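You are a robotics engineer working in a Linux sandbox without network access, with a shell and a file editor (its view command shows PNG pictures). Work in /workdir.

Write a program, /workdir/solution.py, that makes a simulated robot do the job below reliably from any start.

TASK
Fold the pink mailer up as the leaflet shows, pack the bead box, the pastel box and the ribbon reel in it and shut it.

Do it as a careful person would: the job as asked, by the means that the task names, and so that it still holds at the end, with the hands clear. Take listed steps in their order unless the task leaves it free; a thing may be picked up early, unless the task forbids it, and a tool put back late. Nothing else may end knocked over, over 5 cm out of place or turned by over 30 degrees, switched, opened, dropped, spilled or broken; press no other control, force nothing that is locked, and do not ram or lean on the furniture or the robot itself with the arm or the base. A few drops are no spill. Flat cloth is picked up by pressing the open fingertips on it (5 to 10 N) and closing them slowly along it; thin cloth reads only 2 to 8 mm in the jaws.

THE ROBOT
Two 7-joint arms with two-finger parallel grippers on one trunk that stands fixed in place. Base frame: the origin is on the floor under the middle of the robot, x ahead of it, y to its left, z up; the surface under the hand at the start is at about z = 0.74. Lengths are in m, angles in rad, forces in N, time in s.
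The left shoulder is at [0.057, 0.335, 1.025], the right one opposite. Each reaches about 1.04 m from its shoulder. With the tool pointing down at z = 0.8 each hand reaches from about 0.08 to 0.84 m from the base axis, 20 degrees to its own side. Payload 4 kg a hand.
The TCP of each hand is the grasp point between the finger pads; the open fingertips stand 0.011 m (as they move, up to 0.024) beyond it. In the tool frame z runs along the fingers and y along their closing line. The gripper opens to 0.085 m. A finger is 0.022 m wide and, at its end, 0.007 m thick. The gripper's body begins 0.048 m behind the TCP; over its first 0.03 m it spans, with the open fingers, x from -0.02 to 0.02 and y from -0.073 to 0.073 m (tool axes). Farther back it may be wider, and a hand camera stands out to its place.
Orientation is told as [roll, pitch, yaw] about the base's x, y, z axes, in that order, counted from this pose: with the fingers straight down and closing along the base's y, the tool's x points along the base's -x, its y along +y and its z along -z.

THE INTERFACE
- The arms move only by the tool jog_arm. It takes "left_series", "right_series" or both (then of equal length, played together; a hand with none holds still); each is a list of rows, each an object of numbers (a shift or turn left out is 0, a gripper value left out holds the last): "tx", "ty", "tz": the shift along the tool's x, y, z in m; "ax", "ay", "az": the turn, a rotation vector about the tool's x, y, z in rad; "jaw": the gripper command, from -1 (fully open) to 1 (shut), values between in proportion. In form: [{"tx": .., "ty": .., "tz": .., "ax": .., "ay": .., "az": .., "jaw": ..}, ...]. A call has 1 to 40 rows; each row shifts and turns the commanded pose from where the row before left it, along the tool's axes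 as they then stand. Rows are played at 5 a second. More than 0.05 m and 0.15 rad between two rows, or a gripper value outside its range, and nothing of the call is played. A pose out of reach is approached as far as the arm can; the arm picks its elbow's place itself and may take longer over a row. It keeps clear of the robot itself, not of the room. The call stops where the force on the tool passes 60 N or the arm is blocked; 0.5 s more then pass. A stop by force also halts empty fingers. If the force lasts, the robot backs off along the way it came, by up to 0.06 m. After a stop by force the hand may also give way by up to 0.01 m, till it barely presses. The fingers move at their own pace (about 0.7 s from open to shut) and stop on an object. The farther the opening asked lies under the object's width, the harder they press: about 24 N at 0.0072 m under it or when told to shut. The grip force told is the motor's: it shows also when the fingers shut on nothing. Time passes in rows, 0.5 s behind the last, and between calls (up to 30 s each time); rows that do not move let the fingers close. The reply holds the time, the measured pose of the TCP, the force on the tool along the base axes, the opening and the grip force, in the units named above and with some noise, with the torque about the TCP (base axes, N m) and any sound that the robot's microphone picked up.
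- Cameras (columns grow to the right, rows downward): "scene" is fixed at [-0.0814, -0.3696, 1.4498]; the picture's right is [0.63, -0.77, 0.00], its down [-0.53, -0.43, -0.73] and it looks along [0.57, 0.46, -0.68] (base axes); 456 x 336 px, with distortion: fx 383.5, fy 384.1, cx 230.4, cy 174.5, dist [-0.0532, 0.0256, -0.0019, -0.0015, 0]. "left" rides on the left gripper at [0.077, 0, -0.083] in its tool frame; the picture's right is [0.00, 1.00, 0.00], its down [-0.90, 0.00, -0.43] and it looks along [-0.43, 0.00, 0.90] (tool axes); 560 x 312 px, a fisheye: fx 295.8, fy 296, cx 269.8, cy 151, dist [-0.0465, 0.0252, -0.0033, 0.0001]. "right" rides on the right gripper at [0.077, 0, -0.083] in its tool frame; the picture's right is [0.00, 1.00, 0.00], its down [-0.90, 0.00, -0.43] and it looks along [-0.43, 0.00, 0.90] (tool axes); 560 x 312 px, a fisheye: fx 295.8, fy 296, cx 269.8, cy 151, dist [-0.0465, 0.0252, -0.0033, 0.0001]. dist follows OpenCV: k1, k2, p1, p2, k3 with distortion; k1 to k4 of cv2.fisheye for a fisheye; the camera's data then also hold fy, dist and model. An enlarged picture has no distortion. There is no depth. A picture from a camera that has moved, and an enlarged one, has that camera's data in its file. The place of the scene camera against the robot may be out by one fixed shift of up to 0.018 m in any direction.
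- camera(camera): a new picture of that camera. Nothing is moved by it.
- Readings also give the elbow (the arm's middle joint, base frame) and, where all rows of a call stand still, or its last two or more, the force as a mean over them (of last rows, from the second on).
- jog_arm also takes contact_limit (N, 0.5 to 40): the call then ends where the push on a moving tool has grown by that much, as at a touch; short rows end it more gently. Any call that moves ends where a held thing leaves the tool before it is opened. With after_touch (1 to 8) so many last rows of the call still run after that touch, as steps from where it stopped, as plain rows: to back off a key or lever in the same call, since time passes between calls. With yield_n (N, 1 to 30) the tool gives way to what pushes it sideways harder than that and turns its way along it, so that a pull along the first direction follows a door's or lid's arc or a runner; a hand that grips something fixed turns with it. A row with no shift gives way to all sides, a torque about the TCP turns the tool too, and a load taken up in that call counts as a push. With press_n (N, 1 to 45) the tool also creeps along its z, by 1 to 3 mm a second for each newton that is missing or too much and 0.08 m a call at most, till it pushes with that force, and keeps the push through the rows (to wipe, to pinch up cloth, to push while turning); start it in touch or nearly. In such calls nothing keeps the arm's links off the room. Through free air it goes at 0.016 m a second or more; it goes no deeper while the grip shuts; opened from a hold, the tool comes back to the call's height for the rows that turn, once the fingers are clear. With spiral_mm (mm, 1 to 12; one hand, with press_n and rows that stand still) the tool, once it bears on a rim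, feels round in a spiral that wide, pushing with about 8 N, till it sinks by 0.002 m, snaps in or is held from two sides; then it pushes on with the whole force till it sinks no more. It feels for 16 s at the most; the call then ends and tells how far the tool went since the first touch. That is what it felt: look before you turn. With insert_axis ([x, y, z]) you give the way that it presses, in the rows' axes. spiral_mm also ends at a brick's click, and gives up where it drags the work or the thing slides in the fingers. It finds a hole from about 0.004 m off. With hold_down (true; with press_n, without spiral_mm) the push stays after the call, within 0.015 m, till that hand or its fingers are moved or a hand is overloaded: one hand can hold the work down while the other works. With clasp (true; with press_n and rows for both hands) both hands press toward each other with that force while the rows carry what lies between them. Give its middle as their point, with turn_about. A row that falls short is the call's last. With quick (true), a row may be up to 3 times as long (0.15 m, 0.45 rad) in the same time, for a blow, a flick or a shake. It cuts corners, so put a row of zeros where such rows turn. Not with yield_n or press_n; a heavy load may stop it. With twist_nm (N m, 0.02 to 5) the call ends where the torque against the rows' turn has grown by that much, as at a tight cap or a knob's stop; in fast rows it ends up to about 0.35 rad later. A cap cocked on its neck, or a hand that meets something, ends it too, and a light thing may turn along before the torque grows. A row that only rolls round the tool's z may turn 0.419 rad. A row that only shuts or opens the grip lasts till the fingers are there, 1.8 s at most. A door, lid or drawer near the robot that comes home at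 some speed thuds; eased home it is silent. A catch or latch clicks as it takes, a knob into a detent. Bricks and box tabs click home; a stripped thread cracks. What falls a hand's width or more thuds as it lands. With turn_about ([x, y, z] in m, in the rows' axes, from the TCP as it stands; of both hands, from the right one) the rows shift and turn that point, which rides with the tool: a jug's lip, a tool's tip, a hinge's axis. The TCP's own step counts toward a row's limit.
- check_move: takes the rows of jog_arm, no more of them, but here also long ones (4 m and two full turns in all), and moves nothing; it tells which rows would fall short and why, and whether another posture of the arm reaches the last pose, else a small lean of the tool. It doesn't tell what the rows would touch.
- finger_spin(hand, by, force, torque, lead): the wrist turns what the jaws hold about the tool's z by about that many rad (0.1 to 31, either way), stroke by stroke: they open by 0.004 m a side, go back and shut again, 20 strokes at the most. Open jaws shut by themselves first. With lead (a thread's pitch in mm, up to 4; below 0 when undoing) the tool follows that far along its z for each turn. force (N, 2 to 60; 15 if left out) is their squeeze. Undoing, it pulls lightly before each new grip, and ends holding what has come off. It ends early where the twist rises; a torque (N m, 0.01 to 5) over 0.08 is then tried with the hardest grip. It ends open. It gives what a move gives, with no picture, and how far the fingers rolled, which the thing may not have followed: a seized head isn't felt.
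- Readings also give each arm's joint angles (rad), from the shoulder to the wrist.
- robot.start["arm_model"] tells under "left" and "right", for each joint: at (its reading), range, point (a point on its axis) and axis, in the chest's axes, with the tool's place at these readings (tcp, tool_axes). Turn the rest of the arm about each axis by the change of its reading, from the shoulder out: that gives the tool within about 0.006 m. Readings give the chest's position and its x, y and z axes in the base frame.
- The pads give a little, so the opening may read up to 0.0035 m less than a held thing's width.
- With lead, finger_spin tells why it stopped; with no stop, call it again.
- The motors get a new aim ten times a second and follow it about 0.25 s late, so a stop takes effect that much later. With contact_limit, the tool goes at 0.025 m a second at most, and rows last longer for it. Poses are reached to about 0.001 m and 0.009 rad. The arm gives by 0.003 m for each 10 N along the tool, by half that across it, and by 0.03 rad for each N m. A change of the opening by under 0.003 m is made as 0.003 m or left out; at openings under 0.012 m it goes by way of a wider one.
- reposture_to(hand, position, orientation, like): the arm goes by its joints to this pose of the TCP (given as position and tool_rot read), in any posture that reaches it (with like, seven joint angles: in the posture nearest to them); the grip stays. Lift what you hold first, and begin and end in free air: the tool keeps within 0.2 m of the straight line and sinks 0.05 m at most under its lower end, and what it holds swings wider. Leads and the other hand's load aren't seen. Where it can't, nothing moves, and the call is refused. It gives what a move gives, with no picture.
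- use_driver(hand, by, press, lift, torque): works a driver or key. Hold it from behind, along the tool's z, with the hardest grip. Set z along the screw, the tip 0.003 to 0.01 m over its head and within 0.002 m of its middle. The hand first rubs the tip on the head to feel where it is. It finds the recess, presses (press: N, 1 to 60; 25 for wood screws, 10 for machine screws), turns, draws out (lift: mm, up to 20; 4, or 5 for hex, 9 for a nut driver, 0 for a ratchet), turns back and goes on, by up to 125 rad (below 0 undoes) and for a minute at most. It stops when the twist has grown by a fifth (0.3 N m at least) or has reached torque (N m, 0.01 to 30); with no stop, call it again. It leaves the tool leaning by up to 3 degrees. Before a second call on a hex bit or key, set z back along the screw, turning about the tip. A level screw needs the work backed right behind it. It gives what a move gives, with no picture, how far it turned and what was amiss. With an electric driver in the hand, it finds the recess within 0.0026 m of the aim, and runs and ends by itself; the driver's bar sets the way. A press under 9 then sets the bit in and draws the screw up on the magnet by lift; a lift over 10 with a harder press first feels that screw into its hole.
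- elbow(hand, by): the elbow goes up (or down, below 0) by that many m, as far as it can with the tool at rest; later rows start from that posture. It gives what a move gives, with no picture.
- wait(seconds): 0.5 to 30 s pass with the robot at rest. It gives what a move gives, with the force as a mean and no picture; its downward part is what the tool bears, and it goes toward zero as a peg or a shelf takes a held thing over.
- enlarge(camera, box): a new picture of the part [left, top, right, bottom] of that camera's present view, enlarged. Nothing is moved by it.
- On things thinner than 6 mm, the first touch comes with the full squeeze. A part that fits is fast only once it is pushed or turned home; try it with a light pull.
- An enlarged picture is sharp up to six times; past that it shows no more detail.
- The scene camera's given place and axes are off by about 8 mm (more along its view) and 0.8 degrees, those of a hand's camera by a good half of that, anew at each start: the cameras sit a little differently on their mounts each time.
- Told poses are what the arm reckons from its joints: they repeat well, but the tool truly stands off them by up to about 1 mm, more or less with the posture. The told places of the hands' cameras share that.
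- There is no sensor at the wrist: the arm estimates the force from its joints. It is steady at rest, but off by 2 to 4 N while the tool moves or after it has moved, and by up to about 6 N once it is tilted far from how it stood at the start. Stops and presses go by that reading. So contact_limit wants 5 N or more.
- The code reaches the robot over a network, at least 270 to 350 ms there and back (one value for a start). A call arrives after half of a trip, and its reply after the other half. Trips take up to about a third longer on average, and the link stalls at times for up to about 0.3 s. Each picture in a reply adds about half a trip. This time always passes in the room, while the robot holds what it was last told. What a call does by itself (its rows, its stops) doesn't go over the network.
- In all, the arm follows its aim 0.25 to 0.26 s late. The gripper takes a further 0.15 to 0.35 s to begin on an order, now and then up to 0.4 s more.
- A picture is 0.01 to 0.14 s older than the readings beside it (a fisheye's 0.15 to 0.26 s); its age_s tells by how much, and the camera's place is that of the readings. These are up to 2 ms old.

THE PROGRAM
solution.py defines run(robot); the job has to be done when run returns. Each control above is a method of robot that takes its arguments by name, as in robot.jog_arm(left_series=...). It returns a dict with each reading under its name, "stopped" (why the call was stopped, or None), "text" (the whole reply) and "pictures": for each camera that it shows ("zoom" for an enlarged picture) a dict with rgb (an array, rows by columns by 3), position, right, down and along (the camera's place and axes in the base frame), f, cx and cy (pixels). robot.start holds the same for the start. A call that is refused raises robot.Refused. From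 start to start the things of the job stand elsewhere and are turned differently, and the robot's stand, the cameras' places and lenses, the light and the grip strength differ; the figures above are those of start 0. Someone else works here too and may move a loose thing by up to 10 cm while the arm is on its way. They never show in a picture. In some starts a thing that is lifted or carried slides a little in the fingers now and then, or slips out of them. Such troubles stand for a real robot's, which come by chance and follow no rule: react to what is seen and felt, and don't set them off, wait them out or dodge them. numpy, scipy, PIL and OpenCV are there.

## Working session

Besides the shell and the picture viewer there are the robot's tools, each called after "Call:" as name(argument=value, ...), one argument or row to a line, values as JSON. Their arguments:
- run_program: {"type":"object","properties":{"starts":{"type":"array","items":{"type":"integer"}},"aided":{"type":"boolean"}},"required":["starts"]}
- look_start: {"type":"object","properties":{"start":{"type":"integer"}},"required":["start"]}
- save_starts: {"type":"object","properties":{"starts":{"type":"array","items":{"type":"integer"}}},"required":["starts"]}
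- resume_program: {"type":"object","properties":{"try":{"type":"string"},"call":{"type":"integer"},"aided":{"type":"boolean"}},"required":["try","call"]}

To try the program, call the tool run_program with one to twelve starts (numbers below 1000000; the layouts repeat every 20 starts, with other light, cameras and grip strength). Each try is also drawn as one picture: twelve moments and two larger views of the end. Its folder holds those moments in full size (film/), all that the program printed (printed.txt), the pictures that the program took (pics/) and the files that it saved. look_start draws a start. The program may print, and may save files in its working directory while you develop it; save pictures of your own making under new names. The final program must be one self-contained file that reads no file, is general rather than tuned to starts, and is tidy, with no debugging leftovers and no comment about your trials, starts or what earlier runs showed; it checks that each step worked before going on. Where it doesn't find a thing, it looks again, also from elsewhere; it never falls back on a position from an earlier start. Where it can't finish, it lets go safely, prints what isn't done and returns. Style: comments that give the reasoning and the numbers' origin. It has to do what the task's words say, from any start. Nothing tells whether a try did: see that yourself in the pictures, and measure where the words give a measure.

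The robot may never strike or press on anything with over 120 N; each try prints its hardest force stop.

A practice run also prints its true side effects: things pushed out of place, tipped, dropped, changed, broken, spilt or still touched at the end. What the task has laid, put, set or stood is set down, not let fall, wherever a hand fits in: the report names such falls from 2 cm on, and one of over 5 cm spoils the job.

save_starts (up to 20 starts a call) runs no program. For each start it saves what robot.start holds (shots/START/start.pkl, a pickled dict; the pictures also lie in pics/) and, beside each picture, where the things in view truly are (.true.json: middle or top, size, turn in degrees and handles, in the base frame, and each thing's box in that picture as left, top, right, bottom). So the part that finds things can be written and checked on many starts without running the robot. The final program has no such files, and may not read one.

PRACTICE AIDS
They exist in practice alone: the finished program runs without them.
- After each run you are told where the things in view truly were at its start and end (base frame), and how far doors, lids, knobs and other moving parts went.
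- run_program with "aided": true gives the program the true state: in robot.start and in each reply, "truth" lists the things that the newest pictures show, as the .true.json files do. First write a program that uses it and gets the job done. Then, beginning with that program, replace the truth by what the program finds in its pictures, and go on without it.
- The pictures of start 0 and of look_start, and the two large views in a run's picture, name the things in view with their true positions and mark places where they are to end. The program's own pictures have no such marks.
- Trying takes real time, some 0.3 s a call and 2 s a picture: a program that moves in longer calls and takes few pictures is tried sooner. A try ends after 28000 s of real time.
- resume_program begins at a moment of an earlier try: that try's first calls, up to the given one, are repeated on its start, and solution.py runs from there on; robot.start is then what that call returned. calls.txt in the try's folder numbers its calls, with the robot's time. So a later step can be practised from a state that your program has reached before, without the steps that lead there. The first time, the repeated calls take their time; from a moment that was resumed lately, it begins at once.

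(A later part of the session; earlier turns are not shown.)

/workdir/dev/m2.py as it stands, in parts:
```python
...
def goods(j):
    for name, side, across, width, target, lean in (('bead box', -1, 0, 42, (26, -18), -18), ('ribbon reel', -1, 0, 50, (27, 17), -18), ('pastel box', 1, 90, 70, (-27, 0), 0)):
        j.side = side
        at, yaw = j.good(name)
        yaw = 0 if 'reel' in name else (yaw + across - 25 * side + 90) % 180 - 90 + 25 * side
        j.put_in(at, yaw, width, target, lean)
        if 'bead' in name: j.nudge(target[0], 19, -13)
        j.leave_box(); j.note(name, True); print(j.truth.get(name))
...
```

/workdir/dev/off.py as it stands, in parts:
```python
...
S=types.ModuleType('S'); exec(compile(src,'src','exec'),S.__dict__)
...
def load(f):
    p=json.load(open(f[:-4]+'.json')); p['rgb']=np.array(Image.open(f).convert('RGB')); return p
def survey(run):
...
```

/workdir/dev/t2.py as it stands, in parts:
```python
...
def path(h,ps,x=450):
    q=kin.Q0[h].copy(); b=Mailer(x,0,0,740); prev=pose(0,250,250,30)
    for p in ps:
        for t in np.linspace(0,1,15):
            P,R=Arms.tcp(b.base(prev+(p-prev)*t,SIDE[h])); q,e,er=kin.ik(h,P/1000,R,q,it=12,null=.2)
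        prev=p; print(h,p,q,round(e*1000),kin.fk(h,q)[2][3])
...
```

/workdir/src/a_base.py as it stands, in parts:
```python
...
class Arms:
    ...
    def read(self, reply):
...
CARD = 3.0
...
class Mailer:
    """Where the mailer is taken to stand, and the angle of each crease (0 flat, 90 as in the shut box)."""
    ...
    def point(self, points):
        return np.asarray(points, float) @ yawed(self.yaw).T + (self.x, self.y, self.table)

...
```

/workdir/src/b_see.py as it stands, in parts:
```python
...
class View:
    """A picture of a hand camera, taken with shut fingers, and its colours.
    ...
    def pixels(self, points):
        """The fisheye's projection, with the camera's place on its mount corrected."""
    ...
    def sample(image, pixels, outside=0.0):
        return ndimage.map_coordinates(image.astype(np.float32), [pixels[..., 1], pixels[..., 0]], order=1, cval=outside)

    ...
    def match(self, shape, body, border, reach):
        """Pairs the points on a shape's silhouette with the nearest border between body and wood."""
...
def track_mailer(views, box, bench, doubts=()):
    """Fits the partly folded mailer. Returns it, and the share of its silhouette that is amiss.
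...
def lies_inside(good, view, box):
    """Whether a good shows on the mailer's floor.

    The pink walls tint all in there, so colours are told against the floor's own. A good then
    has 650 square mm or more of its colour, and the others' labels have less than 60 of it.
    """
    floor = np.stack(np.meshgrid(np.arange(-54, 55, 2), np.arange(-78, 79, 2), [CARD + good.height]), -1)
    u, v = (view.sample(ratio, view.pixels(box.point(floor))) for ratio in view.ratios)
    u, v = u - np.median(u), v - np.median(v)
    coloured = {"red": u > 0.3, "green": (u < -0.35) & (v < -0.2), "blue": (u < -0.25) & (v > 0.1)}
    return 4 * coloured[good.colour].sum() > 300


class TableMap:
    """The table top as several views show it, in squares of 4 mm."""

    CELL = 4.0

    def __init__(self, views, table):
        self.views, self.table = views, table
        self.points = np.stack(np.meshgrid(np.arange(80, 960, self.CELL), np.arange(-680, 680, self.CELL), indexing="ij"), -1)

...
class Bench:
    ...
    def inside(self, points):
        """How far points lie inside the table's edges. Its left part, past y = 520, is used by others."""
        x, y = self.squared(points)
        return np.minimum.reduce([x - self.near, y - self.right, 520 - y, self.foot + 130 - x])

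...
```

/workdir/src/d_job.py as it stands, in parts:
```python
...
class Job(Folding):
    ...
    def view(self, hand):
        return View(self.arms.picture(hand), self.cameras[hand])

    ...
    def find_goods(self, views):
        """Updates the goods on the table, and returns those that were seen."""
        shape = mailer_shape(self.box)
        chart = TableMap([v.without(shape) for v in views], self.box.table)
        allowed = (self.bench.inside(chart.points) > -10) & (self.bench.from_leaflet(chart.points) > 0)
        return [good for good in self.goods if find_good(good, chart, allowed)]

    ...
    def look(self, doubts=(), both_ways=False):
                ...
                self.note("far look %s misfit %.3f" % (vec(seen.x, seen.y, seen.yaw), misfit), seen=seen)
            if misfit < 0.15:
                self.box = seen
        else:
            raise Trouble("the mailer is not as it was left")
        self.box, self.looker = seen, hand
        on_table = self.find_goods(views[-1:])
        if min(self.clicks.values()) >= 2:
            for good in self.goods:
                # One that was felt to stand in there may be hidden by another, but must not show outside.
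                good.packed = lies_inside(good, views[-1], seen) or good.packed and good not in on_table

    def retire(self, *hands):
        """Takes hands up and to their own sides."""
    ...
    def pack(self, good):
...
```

```bash
cd /workdir; cat dev/off.py; cat dev/t33.py; cat dev/t34.py; ls runs/054_start450/ runs/054_start450/pics | head -120 | tr '\n' ' '
```

```text
# offline access to the pictures of a run
import sys,glob,json,os,types,numpy as np,cv2
from PIL import Image
src=''.join(open(f).read() for f in sorted(glob.glob('/workdir/src/[a-y]_*.py')))
S=types.ModuleType('S'); exec(compile(src,'src','exec'),S.__dict__)
np.set_printoptions(precision=2,suppress=True,linewidth=170)
def pics(run):
    out=[]
    for f in sorted(glob.glob(f'/workdir/runs/{run}/pics/*_left.png')+glob.glob(f'/workdir/runs/{run}/pics/*_right.png'),key=lambda f:int(os.path.basename(f).split('_')[0])):
        n,h=os.path.basename(f)[:-4].split('_')
        if int(n)>0: out.append((int(n),h,f))
    return out
def load(f):
    p=json.load(open(f[:-4]+'.json')); p['rgb']=np.array(Image.open(f).convert('RGB')); return p
def survey(run):
    P=[(h,load(f)) for n,h,f in pics(run)[:6]]
    j=S.Job.__new__(S.Job); R=types.SimpleNamespace(Refused=KeyError,start={})
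    S.Arms.read0=S.Arms.read
    class A:
        robot=R; holding={}
        def __init__(s,r): pass
        def straighten(s,*a): pass
    A0=S.Arms; S.Arms=A; j.__init__(R); S.Arms=A0
    j.notes=[]; j.note=lambda t,**k:j.notes.append(t); j.overview=lambda h:P
    j.survey(); return j
def masks(v,shape=None):
    im=np.asarray(v.picture['rgb'])[...,::-1].copy(); m=im//4
    m[v.wood]=(0,160,200)
    for n,c in (('pink',(200,120,255)),('red',(0,0,255)),('green',(0,200,0)),('blue',(255,80,0))): m[v.colour[n]]=c
    if shape is not None:
        for c in cv2.findContours(v.silhouette(shape).astype(np.uint8),cv2.RETR_LIST,cv2.CHAIN_APPROX_NONE)[0]: cv2.polylines(m,[c],True,(255,255,255),1)
    return np.hstack([im,m])
# old (dev/bak053) against new vision on the looks of dev runs
import sys; sys.path.insert(0,'/workdir/dev')
import off
from off import *
import pickle,re
from multiprocessing import Pool
O=types.ModuleType('O'); exec(compile(''.join(open(f).read() for f in sorted(glob.glob('/workdir/dev/bak053/[a-y]_*.py'))),'old','exec'),O.__dict__)
def one(run):
    d='/workdir/runs/'+run; res=dict(run=run)
    for tag,M in (('old',O),('new',S)):
        off.S=M; j=off.survey(run); off.S=S
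        r=res[tag]=dict(survey=j.notes,box=(j.box.x,j.box.y,j.box.yaw,j.box.table),bench=list(vars(j.bench).values()),goods=[g.place for g in j.goods],looks=[],spots=[],watch=[])
        for l in open(d+'/notes.txt'):
            m=re.match(r'#(\d+) (look|bead|pastel|ribbon)',l)
            if not m: continue
            n=int(m.group(1)); h,p,mount,cast,bx,T=pickle.load(open(d+'/view%03d.pkl'%n,'rb'))
            b=M.Mailer(0,0,0,0); f0=b.folds; vars(b).update(bx); b.folds={**f0,**b.folds}; v=M.View(p,j.cameras[h]); j.box=b
            if m.group(2)=='look':
                seen,mis=M.track_mailer([v],b,j.bench); t=T['pink mailer']; j.box=seen
                fe={k:seen.folds[k]-T['pink mailer '+kk]['now'] for k,kk in (('front','front wall'),('back','back wall'),('lid','lid'),('tuck','tuck flap'),('left wing','left lid wing'),('right wing','right lid wing'),('left front ear',)*2,('left back ear',)*2,('right front ear',)*2,('right back ear',)*2) if 'pink mailer '+kk in T and seen.folds[k] not in(0,90)}
                found=j.find_goods([v]); ge=[(g.name,float(np.linalg.norm(g.place-1e3*np.array(T[g.name]['centre'][:2])))) for g in found]
                ins=[(g.name,bool(M.lies_inside(g,v,seen)),bool(np.linalg.norm(np.array(T[g.name]['centre'][:2])-t['centre'][:2])<.08)) for g in j.goods] if b.folds['left outer']==90==b.folds['right outer'] and b.folds['lid']<5 else []
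                r['looks'].append((n,mis,seen.x-1e3*t['centre'][0],seen.y-1e3*t['centre'][1],M.wrap(seen.yaw-t['yaw']-90),fe,ge,ins))
            else:
                g=[g for g in j.goods if g.name.startswith(m.group(2))][0]; ok=g in j.find_goods([v])
                if ok: M.find_height(g,v,b.table)
                t=T[g.name]; r['spots'].append((n,g.name,ok,float(np.linalg.norm(g.place-1e3*np.array(t['centre'][:2]))) if ok else 99,0 if g.round else (g.yaw-t['yaw']+45)%90-45,g.raised))
    return res
runs=sorted(os.path.basename(r) for a in sys.argv[1:] for r in glob.glob('/workdir/runs/%s_*'%a))
with Pool(2) as P: R=P.map(one,runs,1)
pickle.dump(R,open('/workdir/dev/reg.pkl','wb'))
import pickle,numpy as np
np.set_printoptions(precision=3,suppress=True,linewidth=170)
R=pickle.load(open('/workdir/dev/reg.pkl','rb')); q=[50,90,99,100]
for tag in('old','new'):
    L=[(r['run'],)+l for r in R for l in r[tag]['looks']]; Sp=[(r['run'],)+l for r in R for l in r[tag]['spots']]
    print(tag,len(L),'survey fitting min',min(int(r[tag]['survey'][0].split()[4]) for r in R),'goods missed',sum(g is None for r in R for g in r[tag]['goods']))
    print(' misfit',np.percentile([l[2] for l in L],q),'xy',np.percentile([np.hypot(l[3],l[4]) for l in L],q),'yaw',np.percentile([abs(l[5]) for l in L],q))
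    print(' folds',np.percentile([abs(e) for l in L for e in l[6].values()],q),'goods',len([1 for l in L for g in l[7]]),np.percentile([g[1] for l in L for g in l[7]],q))
    print(' inside wrong',[(l[0],l[1],g) for l in L for g in l[8] if g[1]!=g[2]][:8])
    print(' spots',len(Sp),np.percentile([s[4] for s in Sp],q),np.percentile([abs(s[5]) for s in Sp],q),'raised',sum(s[6]>0 for s in Sp))
for r in R:
    d=np.array(r['new']['bench'])-r['old']['bench']
    if (np.abs(d)>(1,5,9,9,30)).any(): print('bench',r['run'],np.array(r['old']['bench']),np.array(r['new']['bench']))
    for a,b in zip(r['old']['looks'],r['new']['looks']):
        if b[1]>a[1]+.012 or np.hypot(*b[2:4])>np.hypot(*a[2:4])+2.5: print('worse',r['run'],a[0],np.array(a[1:5]),np.array(b[1:5]))
        for g in b[6]:
            if g[1]>15: print('good off',r['run'],a[0],g,[x for x in a[6] if x[0]==g[0]])
runs/054_start450/: calls.txt film film.png pics printed.txt solution.py  runs/054_start450/pics: 000_left.json 000_left.png 000_right.json 000_right.png 000_scene.json 000_scene.png 005_left.json 005_left.png 006_right.json 006_right.png 008_left.json 008_left.png 009_right.json 009_right.png 012_left.json 012_left.png 013_right.json 013_right.png 017_right.json 017_right.png 021_left.json 021_left.png 038_right.json 038_right.png 042_right.json 042_right.png 056_right.json 056_right.png 068_right.json 068_right.png 090_right.json 090_right.png 128_right.json 128_right.png 136_right.json 136_right.png 151_right.json 151_right.png 153_right.json 153_right.png 155_left.json 155_left.png 169_left.json 169_left.png 172_left.json 172_left.png 206_left.json 206_left.png 208_right.json 208_right.png 239_right.json 239_right.png 242_right.json 242_right.png 250_left.json 250_left.png 252_left.json 252_left.png 254_left.json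 254_left.png 256_left.json 256_left.png 258_left.json 258_left.png 260_left.json 260_left.png 262_left.json 262_left.png 264_left.json 264_left.png 266_left.json 266_left.png 268_left.json 268_left.png 271_left.json 271_left.png 273_left.json 273_left.png 275_left.json 275_left.png 280_right.json 280_right.png 282_left.json 282_left.png 285_left.json 285_left.png 294_right.json 294_right.png 296_right.json 296_right.png 298_right.json 298_right.png 300_right.json 300_right.png 302_right.json 302_right.png 304_right.json 304_right.png 306_right.json 306_right.png 308_right.json 308_right.png 310_right.json 310_right.png 312_right.json 312_right.png 314_right.json 314_right.png 316_right.json 316_right.png 322_left.json 
```

```bash
cd /workdir; ls runs/054_start450/pics/*.png | tail -14 | xargs -n1 basename | tr '\n' ' '; python3 - <<'E'
from PIL import Image, ImageDraw
d='/workdir/runs/054_start450/pics/'
names=['239_right','242_right','280_right','282_left','322_left','208_right']
import os
W=Image.new('RGB',(1120,312*3))
for i,n in enumerate(names):
    im=Image.open(d+n+'.png').convert('RGB'); ImageDraw.Draw(im).text((5,5),n,fill=(255,255,0)); W.paste(im,(560*(i%2),312*(i//2)))
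W.save('/workdir/dev/o450.png')
E
```

```text
304_right.png 306_right.png 308_right.png 310_right.png 312_right.png 314_right.png 316_right.png 322_left.png 324_right.png 341_right.png 343_left.png 354_left.png 372_left.png 378_left.png 
```

View /workdir/dev/o450.png

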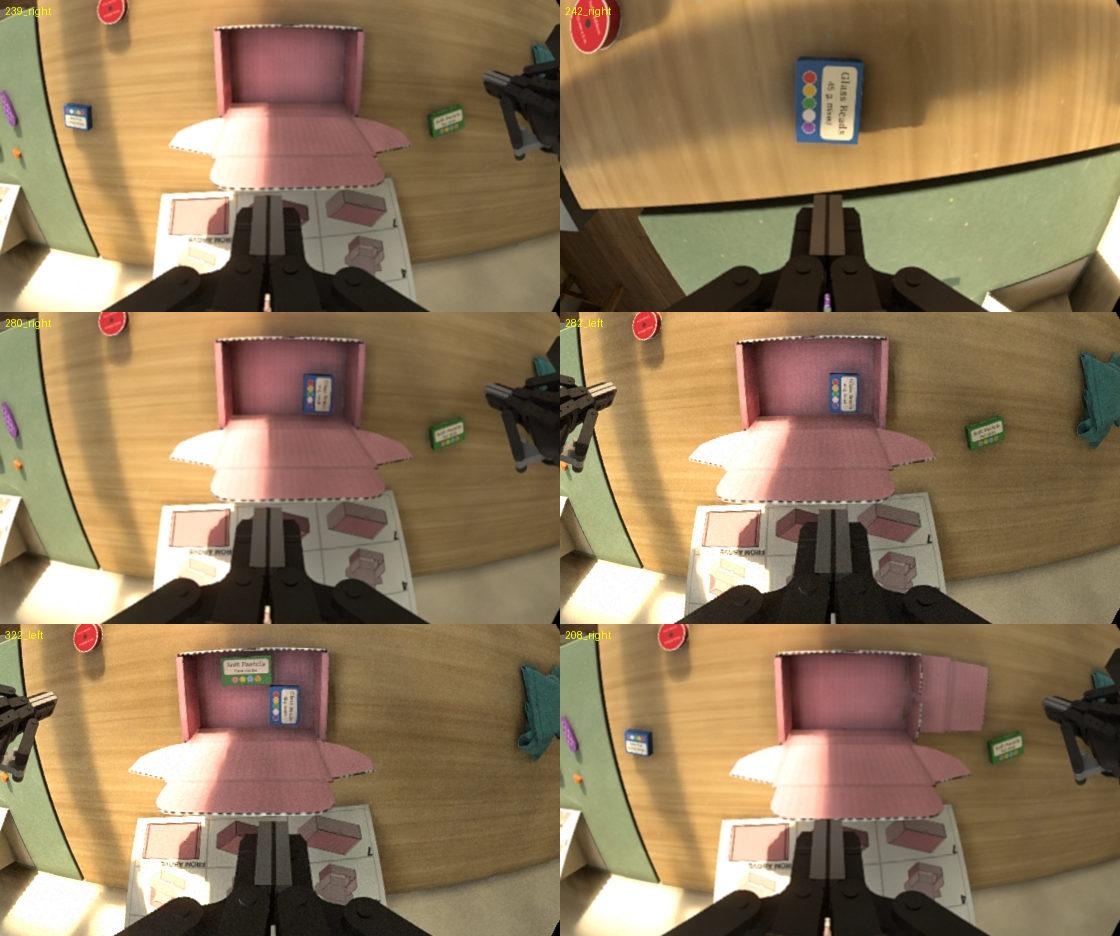

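```bash
cd /workdir; cat > dev/t35.py <<'E'
# statistics of the inside test on all recorded looks at a finished, open box
import sys; sys.path.insert(0,'/workdir/dev')
import off
from off import *
import pickle,re
from multiprocessing import Pool
def one(run):
    d='/workdir/runs/'+run; out=[]
    if not os.path.exists(d+'/notes.txt'): return out
    try: j=off.survey(run)
    except Exception as e: return out
    for l in open(d+'/notes.txt'):
        m=re.match(r'#(\d+) look',l)
        if not m: continue
        n=int(m.group(1))
        try: h,p,mount,cast,bx,T=pickle.load(open(d+'/view%03d.pkl'%n,'rb'))
        except Exception: continue
        b=S.Mailer(0,0,0,0); f0=b.folds; vars(b).update(bx); b.folds={**f0,**b.folds}
        if not (b.folds['left outer']==90==b.folds['right outer'] and b.folds['lid']<5) or not T: continue
        v=S.View(p,j.cameras[h]); seen,mis=S.track_mailer([v],b,j.bench); t=T['pink mailer']
        floor=np.stack(np.meshgrid(np.arange(-54,55,2),np.arange(-78,79,2),[3+18]),-1)
        px=v.pixels(seen.point(floor)); u,w=(v.sample(r,px)[...,0] for r in v.ratios); br=v.sample(v.bright,px)[...,0]
        ins={g.name:bool(np.linalg.norm(np.array(T[g.name]['centre'][:2])-t['centre'][:2])<.08) for g in j.goods if g.name in T}
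        out.append((run,n,u,w,br,ins,b.folds['tuck'],b.folds['left wing'],b.folds['right wing']))
    return out
runs=sorted(os.path.basename(r) for a in sys.argv[1:] for r in glob.glob('/workdir/runs/%s_*'%a))
with Pool(2) as P: R=sum(P.map(one,runs,1),[])
pickle.dump(R,open('/workdir/dev/inside.pkl','wb')); print(len(R))
E
time python3 dev/t35.py 037 040 045 047 049 050
cat > dev/t36.py <<'E'
import sys; sys.path.insert(0,'/workdir/dev')
import off
from off import *
run='054_start450'; j=off.survey(run); print([c.cast for c in j.cameras.values()])
b=S.Mailer(452,28,1,j.box.table)
b.folds.update({k:90 for k in b.folds if any(w in k for w in('front','back','outer','top','inner'))})
ims=[]
for n,h in((239,'right'),(280,'right'),(282,'left'),(322,'left'),(324,'right')):
    v=S.View(load(f'/workdir/runs/{run}/pics/{n}_{h}.png'),j.cameras[h]); seen,mis=S.track_mailer([v],b,j.bench); j.box=seen
    floor=np.stack(np.meshgrid(np.arange(-54,55,2),np.arange(-78,79,2),[3+18]),-1)
    u,w=(v.sample(r,v.pixels(seen.point(floor)))[...,0] for r in v.ratios)
    print(n,round(mis,3),[g.name for g in j.find_goods([v])],[bool(S.lies_inside(g,v,seen)) for g in j.goods],'median',np.median(u),np.percentile(u,[75,90,97,100]),4*(u-np.median(u)>.3).sum())
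E
python3 dev/t36.py
```

```text
619
[array([-0.  , -0.09]), array([ 0.01, -0.1 ])]
239 0.012 ['bead box', 'pastel box', 'ribbon reel'] [False, False, False] median 0.4299425 [0.47 0.5  0.62 0.86] 64
280 0.011 ['pastel box', 'ribbon reel'] [True, False, False] median 0.42535067 [0.47 0.5  0.63 0.8 ] 24
282 0.009 ['pastel box', 'ribbon reel'] [True, False, False] median 0.40396938 [0.46 0.49 0.59 0.92] 100
322 0.01 ['ribbon reel'] [True, True, False] median 0.33478048 [0.43 0.49 0.58 0.93] 224
324 0.015 ['ribbon reel'] [True, True, True] median 0.3409121 [0.45 0.49 0.61 0.98] 352
real	3m11.026s
user	6m8.608s
sys	0m3.184s
```

```bash
cd /workdir; cat > dev/t37.py <<'E'
import pickle,numpy as np
from scipy import ndimage
np.set_printoptions(precision=0,suppress=True,linewidth=170)
R=pickle.load(open('/workdir/dev/inside.pkl','rb'))
def tests(u,v):
    du,dv=u-np.median(u),v-np.median(v)
    return {"ribbon reel": du > 0.3, "pastel box": (du < -0.35) & (dv < -0.2), "bead box": (du < -0.25) & (dv > 0.1)}
for name in("bead box","pastel box","ribbon reel"):
  for tag,f in (('area',lambda m:4*m.sum()),('open3',lambda m:4*ndimage.binary_opening(m,np.ones((3,3))).sum()),('open5',lambda m:4*ndimage.binary_opening(m,np.ones((5,5))).sum()),
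                ('win25',lambda m:2500*ndimage.uniform_filter(m*1.0,25,mode='constant').max())):
    for bent in(False,True):
        X=[(f(tests(r[2],r[3])[name]),r[5][name],r[0],r[1]) for r in R if name in r[5] and (max(r[6:9])>20)==bent]
        i=sorted(x for x in X if x[1]); o=sorted(x for x in X if not x[1])
        print(name,tag,'bent' if bent else 'flat','in',len(i),np.array([x[0] for x in i[:6]]),'out',len(o),np.array([x[0] for x in o[-6:]]))
E
python3 dev/t37.py
```

```text
bead box area flat in 339 [468 616 616 632 636 644] out 97 [0 0 0 0 0 0]
bead box area bent in 183 [  4 412 492 552 552 576] out 0 []
bead box open3 flat in 339 [156 168 172 176 176 184] out 97 [0 0 0 0 0 0]
bead box open3 bent in 183 [  0 164 168 176 176 184] out 0 []
bead box open5 flat in 339 [0 0 0 0 0 0] out 97 [0 0 0 0 0 0]
bead box open5 bent in 183 [0 0 0 0 0 0] out 0 []
bead box win25 flat in 339 [440. 480. 492. 496. 508. 512.] out 97 [0. 0. 0. 0. 0. 0.]
bead box win25 bent in 183 [  4. 408. 448. 464. 480. 504.] out 0 []
pastel box area flat in 171 [1104 1184 1212 1216 1224 1240] out 265 [52 52 56 60 80 96]
pastel box area bent in 183 [ 364 1148 1156 1196 1204 1220] out 0 []
pastel box open3 flat in 171 [584 604 632 640 652 696] out 265 [48 48 48 48 48 48]
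pastel box open3 bent in 183 [284 620 628 632 676 680] out 0 []
pastel box open5 flat in 171 [420 444 444 444 444 444] out 265 [0 0 0 0 0 0]
pastel box open5 bent in 183 [284 420 436 436 440 440] out 0 []
pastel box win25 flat in 171 [700. 776. 796. 800. 812. 816.] out 265 [52. 52. 56. 60. 80. 96.]
pastel box win25 bent in 183 [212. 728. 740. 780. 812. 820.] out 0 []
ribbon reel area flat in 176 [1224 1292 1364 1396 1412 1420] out 260 [48 48 68 68 84 88]
ribbon reel area bent in 183 [  48 1336 1416 1436 1440 1444] out 0 []
ribbon reel open3 flat in 176 [1112 1240 1324 1372 1376 1388] out 260 [0 0 0 0 0 0]
ribbon reel open3 bent in 183 [   0 1272 1404 1408 1424 1444] out 0 []
ribbon reel open5 flat in 176 [ 688  872 1068 1104 1156 1176] out 260 [0 0 0 0 0 0]
ribbon reel open5 bent in 183 [   0  944 1204 1240 1248 1252] out 0 []
ribbon reel win25 flat in 176 [1224. 1292. 1364. 1396. 1412. 1420.] out 260 [40. 48. 60. 60. 72. 84.]
ribbon reel win25 bent in 183 [  48. 1336. 1416. 1436. 1440. 1444.] out 0 []
```

```bash
cd /workdir; python3 - <<'E'
p='src/b_see.py'
s=open(p).read()
old=s[s.index('    The pink walls tint all in there'):s.index('class TableMap')]
new='''    The pink walls tint all in there, so colours are told against the floor's own. A good then
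    has at least 1200 square mm of red, 1100 of green or 450 of blue; labels, and the deep
    pink in the shade of the walls, come to less than a third of that.
    """
    floor = np.stack(np.meshgrid(np.arange(-54, 55, 2), np.arange(-78, 79, 2), [CARD + good.height]), -1)
    u, v = (view.sample(ratio, view.pixels(box.point(floor))) for ratio in view.ratios)
    u, v = u - np.median(u), v - np.median(v)
    coloured, least = {"red": (u > 0.3, 800), "green": ((u < -0.35) & (v < -0.2), 550),
                       "blue": ((u < -0.25) & (v > 0.1), 220)}[good.colour]
    return 4 * coloured.sum() > least


'''
s=s.replace(old,new); open(p,'w').write(s)
p='src/d_job.py'
s=open(p).read()
old='''                # One that was felt to stand in there may be hidden by another, but must not show outside.
                good.packed = lies_inside(good, views[-1], seen) or good.packed and good not in on_table
'''
new='''                inside = lies_inside(good, views[-1], seen)
                if good.packed:
                    # One that was felt to stand in there may be hidden by another, but must not show outside.
                    good.packed = inside or good not in on_table
                else:
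                    # One that has no place on the table any more may have slipped from the fingers into it.
                    good.packed = inside and good.place is None
'''
assert old in s; s=s.replace(old,new)
old='''        for good in self.goods:
            # The hand that is to take the good does the looking.
            side = -1 if good.place is None or good.place[1] > self.box.y else 1
            yield "packing the " + good.name, side, lambda: self.pack(good), lambda: good.packed
'''
new='''        for count, good in enumerate(self.goods, 1):
            def missing():
                return [g for g in self.goods[:count] if not g.packed]

            # The hand that is to take the good does the looking.
            side = -1 if good.place is None or good.place[1] > self.box.y else 1
            yield "packing the " + good.name, side, lambda: self.pack(missing()[0]), lambda: not missing()
'''
assert old in s; s=s.replace(old,new); open(p,'w').write(s)
E
head -c 1500 runs/054_start445/calls.txt; echo; grep -n "contact_limit" runs/054_start445/calls.txt | cut -c1-200 | head -20
```

```text
1 3.0 s reposture_to
2 17.2 s reposture_to
3 19.1 s jog_arm
4 19.4 s camera
5 19.9 s camera
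6 23.4 s jog_arm
7 23.7 s camera
8 24.2 s camera
9 27.7 s jog_arm
10 28.0 s camera
11 28.5 s camera
12 33.9 s jog_arm
13 38.0 s jog_arm
14 38.4 s camera
15 42.1 s jog_arm
16 44.5 s jog_arm
17 46.9 s jog_arm
18 49.1 s jog_arm
19 55.9 s jog_arm
20 57.7 s jog_arm
21 60.7 s jog_arm
22 61.0 s camera
23 67.7 s jog_arm
24 69.7 s jog_arm
25 71.1 s jog_arm
26 72.7 s jog_arm
27 74.3 s jog_arm
28 75.3 s jog_arm
29 78.3 s jog_arm
30 79.7 s jog_arm
31 81.3 s jog_arm
32 83.3 s jog_arm
33 85.3 s jog_arm
34 95.1 s wait
35 97.5 s jog_arm
36 100.1 s jog_arm
37 101.1 s jog_arm
38 104.5 s jog_arm
39 104.8 s camera
40 111.5 s jog_arm
41 112.6 s jog_arm
42 114.2 s jog_arm
43 117.0 s jog_arm
44 119.3 s jog_arm
45 121.2 s jog_arm
46 123.4 s jog_arm
47 126.0 s jog_arm
48 129.8 s jog_arm
49 131.4 s jog_arm
50 133.1 s jog_arm
51 134.5 s jog_arm
52 137.5 s jog_arm
53 140.0 s jog_arm
54 141.0 s jog_arm
55 142.0 s jog_arm
56 143.6 s jog_arm
57 145.5 s jog_arm
58 146.9 s jog_arm
59 151.7 s jog_arm
60 153.9 s jog_arm
61 155.1 s jog_arm
62 157.4 s wait
63 158.4 s jog_arm
64 160.7 s wait
65 161.7 s jog_arm
66 164.0 s wait
67 169.2 s jog_arm
68 170.6 s jog_arm
69 171.6 s jog_arm
70 174.1 s jog_arm
71 174.3 s camera
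72 181.0 s jog_arm
73 181.9 s jog_arm
74 183.6 s jog_arm
75 184.8 s jog_arm
76 187.3 s jog_arm
77 190.8 s jog_arm
78 191.1 s camera
79 194.2 s jog_arm
80 197.0 s jog_arm
81 197.3 s camera
82 199.5 s jog_arm
8
```

```bash
cd /workdir; cat dev/mk.sh dev/m1.py; cat dev/wrap.py; sed -n 1,130p runs/054_start449/calls.txt | tr '\n' ';' | cut -c1-3500
```

```text
#!/bin/bash
# mk.sh main.py : builds solution.py for a dev run
cd /workdir; cat src/[a-y]_*.py dev/wrap.py dev/$1 > solution.py; python3 -m py_compile solution.py
def run(robot): Dev(robot).do()


import os, pickle
np.set_printoptions(precision=1, suppress=True, linewidth=170)
START = int(os.getcwd().split('start')[-1].split('_')[0]) if 'start' in os.getcwd() else 0
VAR = START // 20
def ab(n): return ''.join(w[0] for w in n.split()).upper() if n != 'lid' else 'LID'


class Dev(Job):
    def __init__(self, robot):
        super().__init__(robot)
        self.truth = {}; self.n = -1; self.shown = {}; self.rec = []
        a = self.arms
        read = a.read
        def reading(reply):
            for t in reply.get('truth') or []:
                self.truth[t['name']] = t
            if False and reply.get('stopped') and 'as was asked' not in reply['stopped'] and 'left the tool' not in reply['stopped']: print('   STOP', self.n + 1, reply['stopped'][:110])
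            r = read(reply); self.n += 1; a.reply = reply
            with open('log.txt', 'a') as f:
                f.write(f"{self.n} t={reply.get('clock')} " + ' | '.join(f"{h[0].upper()} aim {a.aim[h]} off {a.at[h]-a.aim[h]} f {a.force[h]} q {np.round(reply.get(h+'_joint angles', 0), 1)}" for h in HANDS) + ' | ' + self.state() + '\n      ' + ' / '.join(l for l in reply.get('text', '').split('\n') if not any(l.startswith(k) for k in ('left_', 'right_', 'left joints', 'right joints', 'chest', 'clock', 'truth')))[:400] + '\n')
            for h, p in (reply.get('pictures') or {}).items():
                if self.n > 0 and p and self.box: pickle.dump((h, p, self.cameras[h].mount, self.cameras[h].cast, vars(self.box), self.truth), open(f'view{self.n:03d}.pkl', 'wb'))
            return r
        a.read = reading
        reading(robot.start)

    def state(self):
        m = self.truth.get('pink mailer')
        if not m: return ''
        return (f"M {m['centre'][0]*1000:.0f},{m['centre'][1]*1000:.0f},{m['centre'][2]*1000-741:.0f} y{wrap(m['yaw']+90):.0f} t{m['tilt']} | "
              + ' '.join(f"{ab(n[12:])}{t['now']:.0f}" for n, t in sorted(self.truth.items()) if 'now' in t and 'mailer' in n and abs(t['now']) > 2.5 and (abs(t['now'] - 90) > 4.6 or n.endswith(('lid', 'flap', 'back wall')))))

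    def note(self, tag, seen=None, good=None):
        a = self.arms; f = lambda h: ','.join(f'{v:.0f}' for v in a.force[h])
        extra = ''
        if seen: extra = ' || ' + ' '.join(f'{ab(n)}{v:.0f}' for n, v in seen.folds.items() if v not in (0, 90))
        if good and good.name in self.truth: t = self.truth[good.name]; extra = f" || true {np.array(t['centre'])*1e3} {t['yaw']}"
        with open('notes.txt', 'a') as o:
            o.write(f"#{self.n} {tag} t={a.reply.get('clock')} fL {f('left')} fR {f('right')} | {self.state()}{extra}\n")
        with open(f'state{self.n:03d}.pkl', 'wb') as o:
            if seen: pickle.dump(dict(box=vars(seen), clicks=self.clicks, aim=a.aim, side=self.side, bench=vars(self.bench), cams={h: vars(c) for h, c in self.cameras.items()},
                                 goods=[(g.place, g.yaw, g.packed) for g in self.goods], flat=getattr(self, 'flat', None), upright=getattr(self, 'upright', None)), o)
        if not seen: os.remove(f'state{self.n:03d}.pkl')


def guarded(robot, body):
    j = Dev(robot)
    try:
        body(j)
    except Trouble as e:
        import traceback
        print('TROUBLE', e, [f'{t.name}:{t.lineno}' for t in traceback.extract_tb(e.__traceback__)][2:]); j.note('at trouble')
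1 2.2 s reposture_to;2 4.2 s reposture_to;3 6.0 s jog_arm;4 6.3 s camera;5 6.8 s camera;6 10.3 s jog_arm;7 10.6 s camera;8 11.1 s camera;9 14.8 s jog_arm;10 15.1 s camera;11 15.5 s camera;12 20.9 s jog_arm;13 25.6 s jog_arm;14 25.9 s camera;15 29.0 s jog_arm;16 32.8 s jog_arm;17 33.1 s camera;18 35.9 s jog_arm;19 37.9 s jog_arm;20 40.0 s jog_arm;21 41.0 s jog_arm;22 42.0 s jog_arm;23 43.6 s jog_arm;24 45.3 s jog_arm;25 47.7 s jog_arm;26 48.7 s jog_arm;27 49.9 s jog_arm;28 53.0 s jog_arm;29 55.3 s jog_arm;30 55.6 s camera;31 59.2 s jog_arm;32 61.7 s jog_arm;33 64.0 s jog_arm;34 66.3 s jog_arm;35 75.1 s jog_arm;36 76.9 s jog_arm;37 79.3 s jog_arm;38 79.6 s camera;39 83.6 s jog_arm;40 86.1 s jog_arm;41 88.6 s jog_arm;42 90.8 s jog_arm;43 99.6 s jog_arm;44 107.9 s jog_arm;45 110.5 s jog_arm;46 113.9 s jog_arm;47 114.2 s camera;48 120.4 s jog_arm;49 122.4 s jog_arm;50 123.8 s jog_arm;51 125.6 s jog_arm;52 127.4 s jog_arm;53 128.4 s jog_arm;54 131.3 s jog_arm;55 134.4 s jog_arm;56 137.4 s jog_arm;57 143.2 s jog_arm;58 144.2 s jog_arm;59 146.6 s jog_arm;60 146.9 s camera;61 154.2 s jog_arm;62 156.2 s jog_arm;63 157.6 s jog_arm;64 159.4 s jog_arm;65 161.0 s jog_arm;66 162.0 s jog_arm;67 165.0 s jog_arm;68 166.4 s jog_arm;69 168.1 s jog_arm;70 169.1 s jog_arm;71 172.1 s jog_arm;72 173.5 s jog_arm;73 175.1 s jog_arm;74 176.3 s jog_arm;75 179.3 s jog_arm;76 180.7 s jog_arm;77 182.3 s jog_arm;78 183.6 s jog_arm;79 186.6 s jog_arm;80 188.0 s jog_arm;81 189.6 s jog_arm;82 190.8 s jog_arm;83 193.8 s jog_arm;84 195.2 s jog_arm;85 198.2 s jog_arm;86 201.2 s jog_arm;87 207.0 s jog_arm;88 208.1 s jog_arm;89 210.2 s jog_arm;90 210.6 s camera;91 215.4 s jog_arm;92 217.8 s jog_arm;93 220.3 s jog_arm;94 222.5 s jog_arm;95 227.3 s jog_arm;96 229.1 s jog_arm;97 232.1 s jog_arm;98 232.4 s camera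;99 239.3 s jog_arm;100 241.3 s jog_arm;101 242.7 s jog_arm;102 244.4 s jog_arm;103 246.1 s jog_arm;104 248.1 s jog_arm;105 250.3 s jog_arm;106 260.1 s wait;107 262.9 s jog_arm;108 265.8 s jog_arm;109 266.8 s jog_arm;110 270.0 s jog_arm;111 270.4 s camera;112 277.0 s jog_arm;113 278.0 s jog_arm;114 279.6 s jog_arm;115 282.2 s jog_arm;116 284.5 s jog_arm;117 286.3 s jog_arm;118 288.5 s jog_arm;119 291.2 s jog_arm;120 295.1 s jog_arm;121 296.5 s jog_arm;122 298.1 s jog_arm;123 299.6 s jog_arm;124 302.6 s jog_arm;125 305.1 s jog_arm;126 306.1 s jog_arm;127 307.2 s jog_arm;128 308.6 s jog_arm;129 310.6 s jog_arm;130 312.0 s jog_arm;
```

View /workdir/runs/054_start449/film.png

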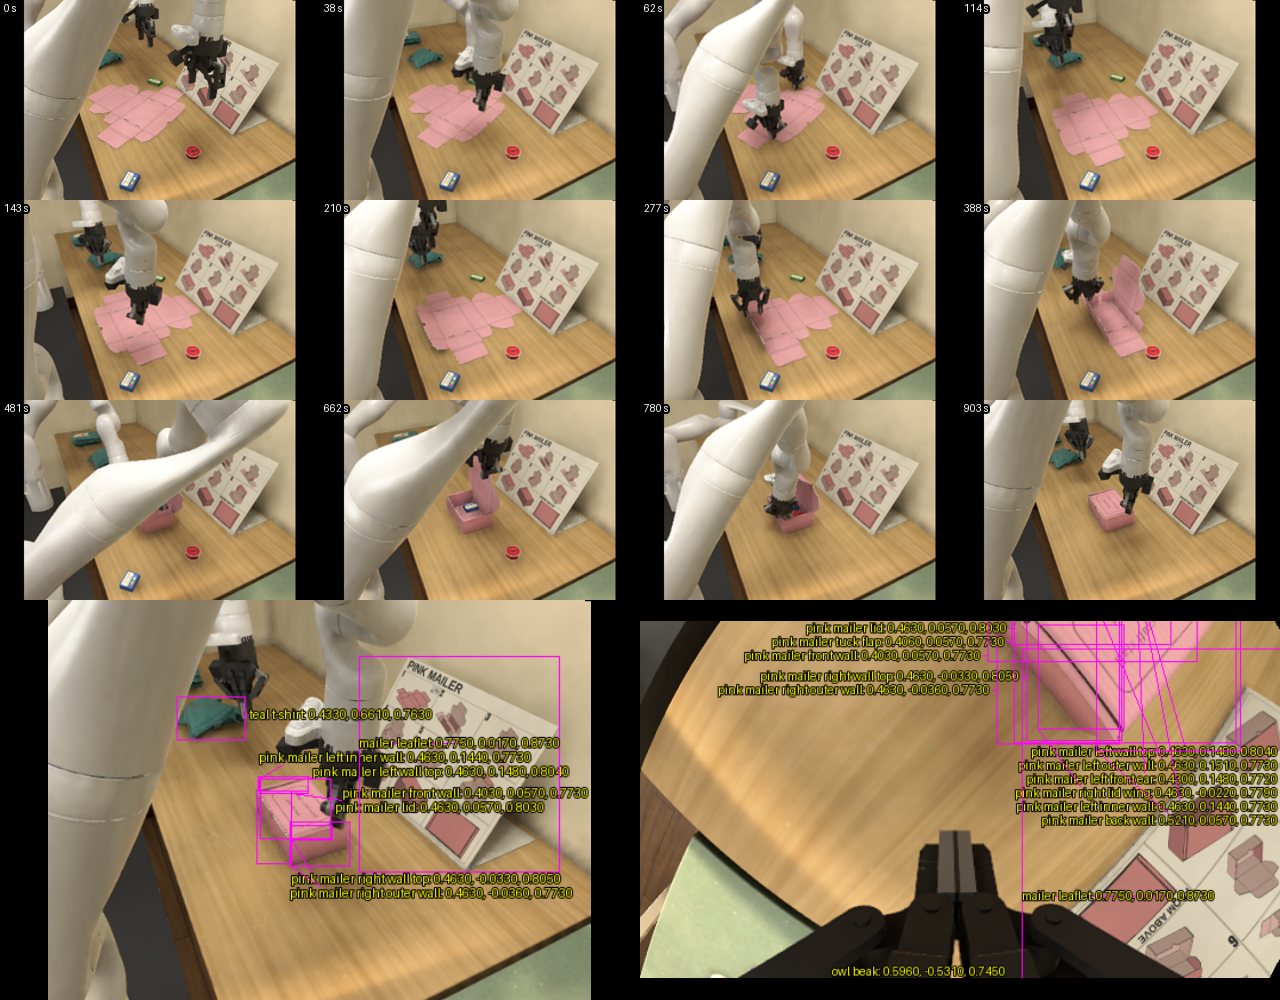

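```bash
cd /workdir; bash dev/mk.sh m1.py
```

```text
(no output)
```

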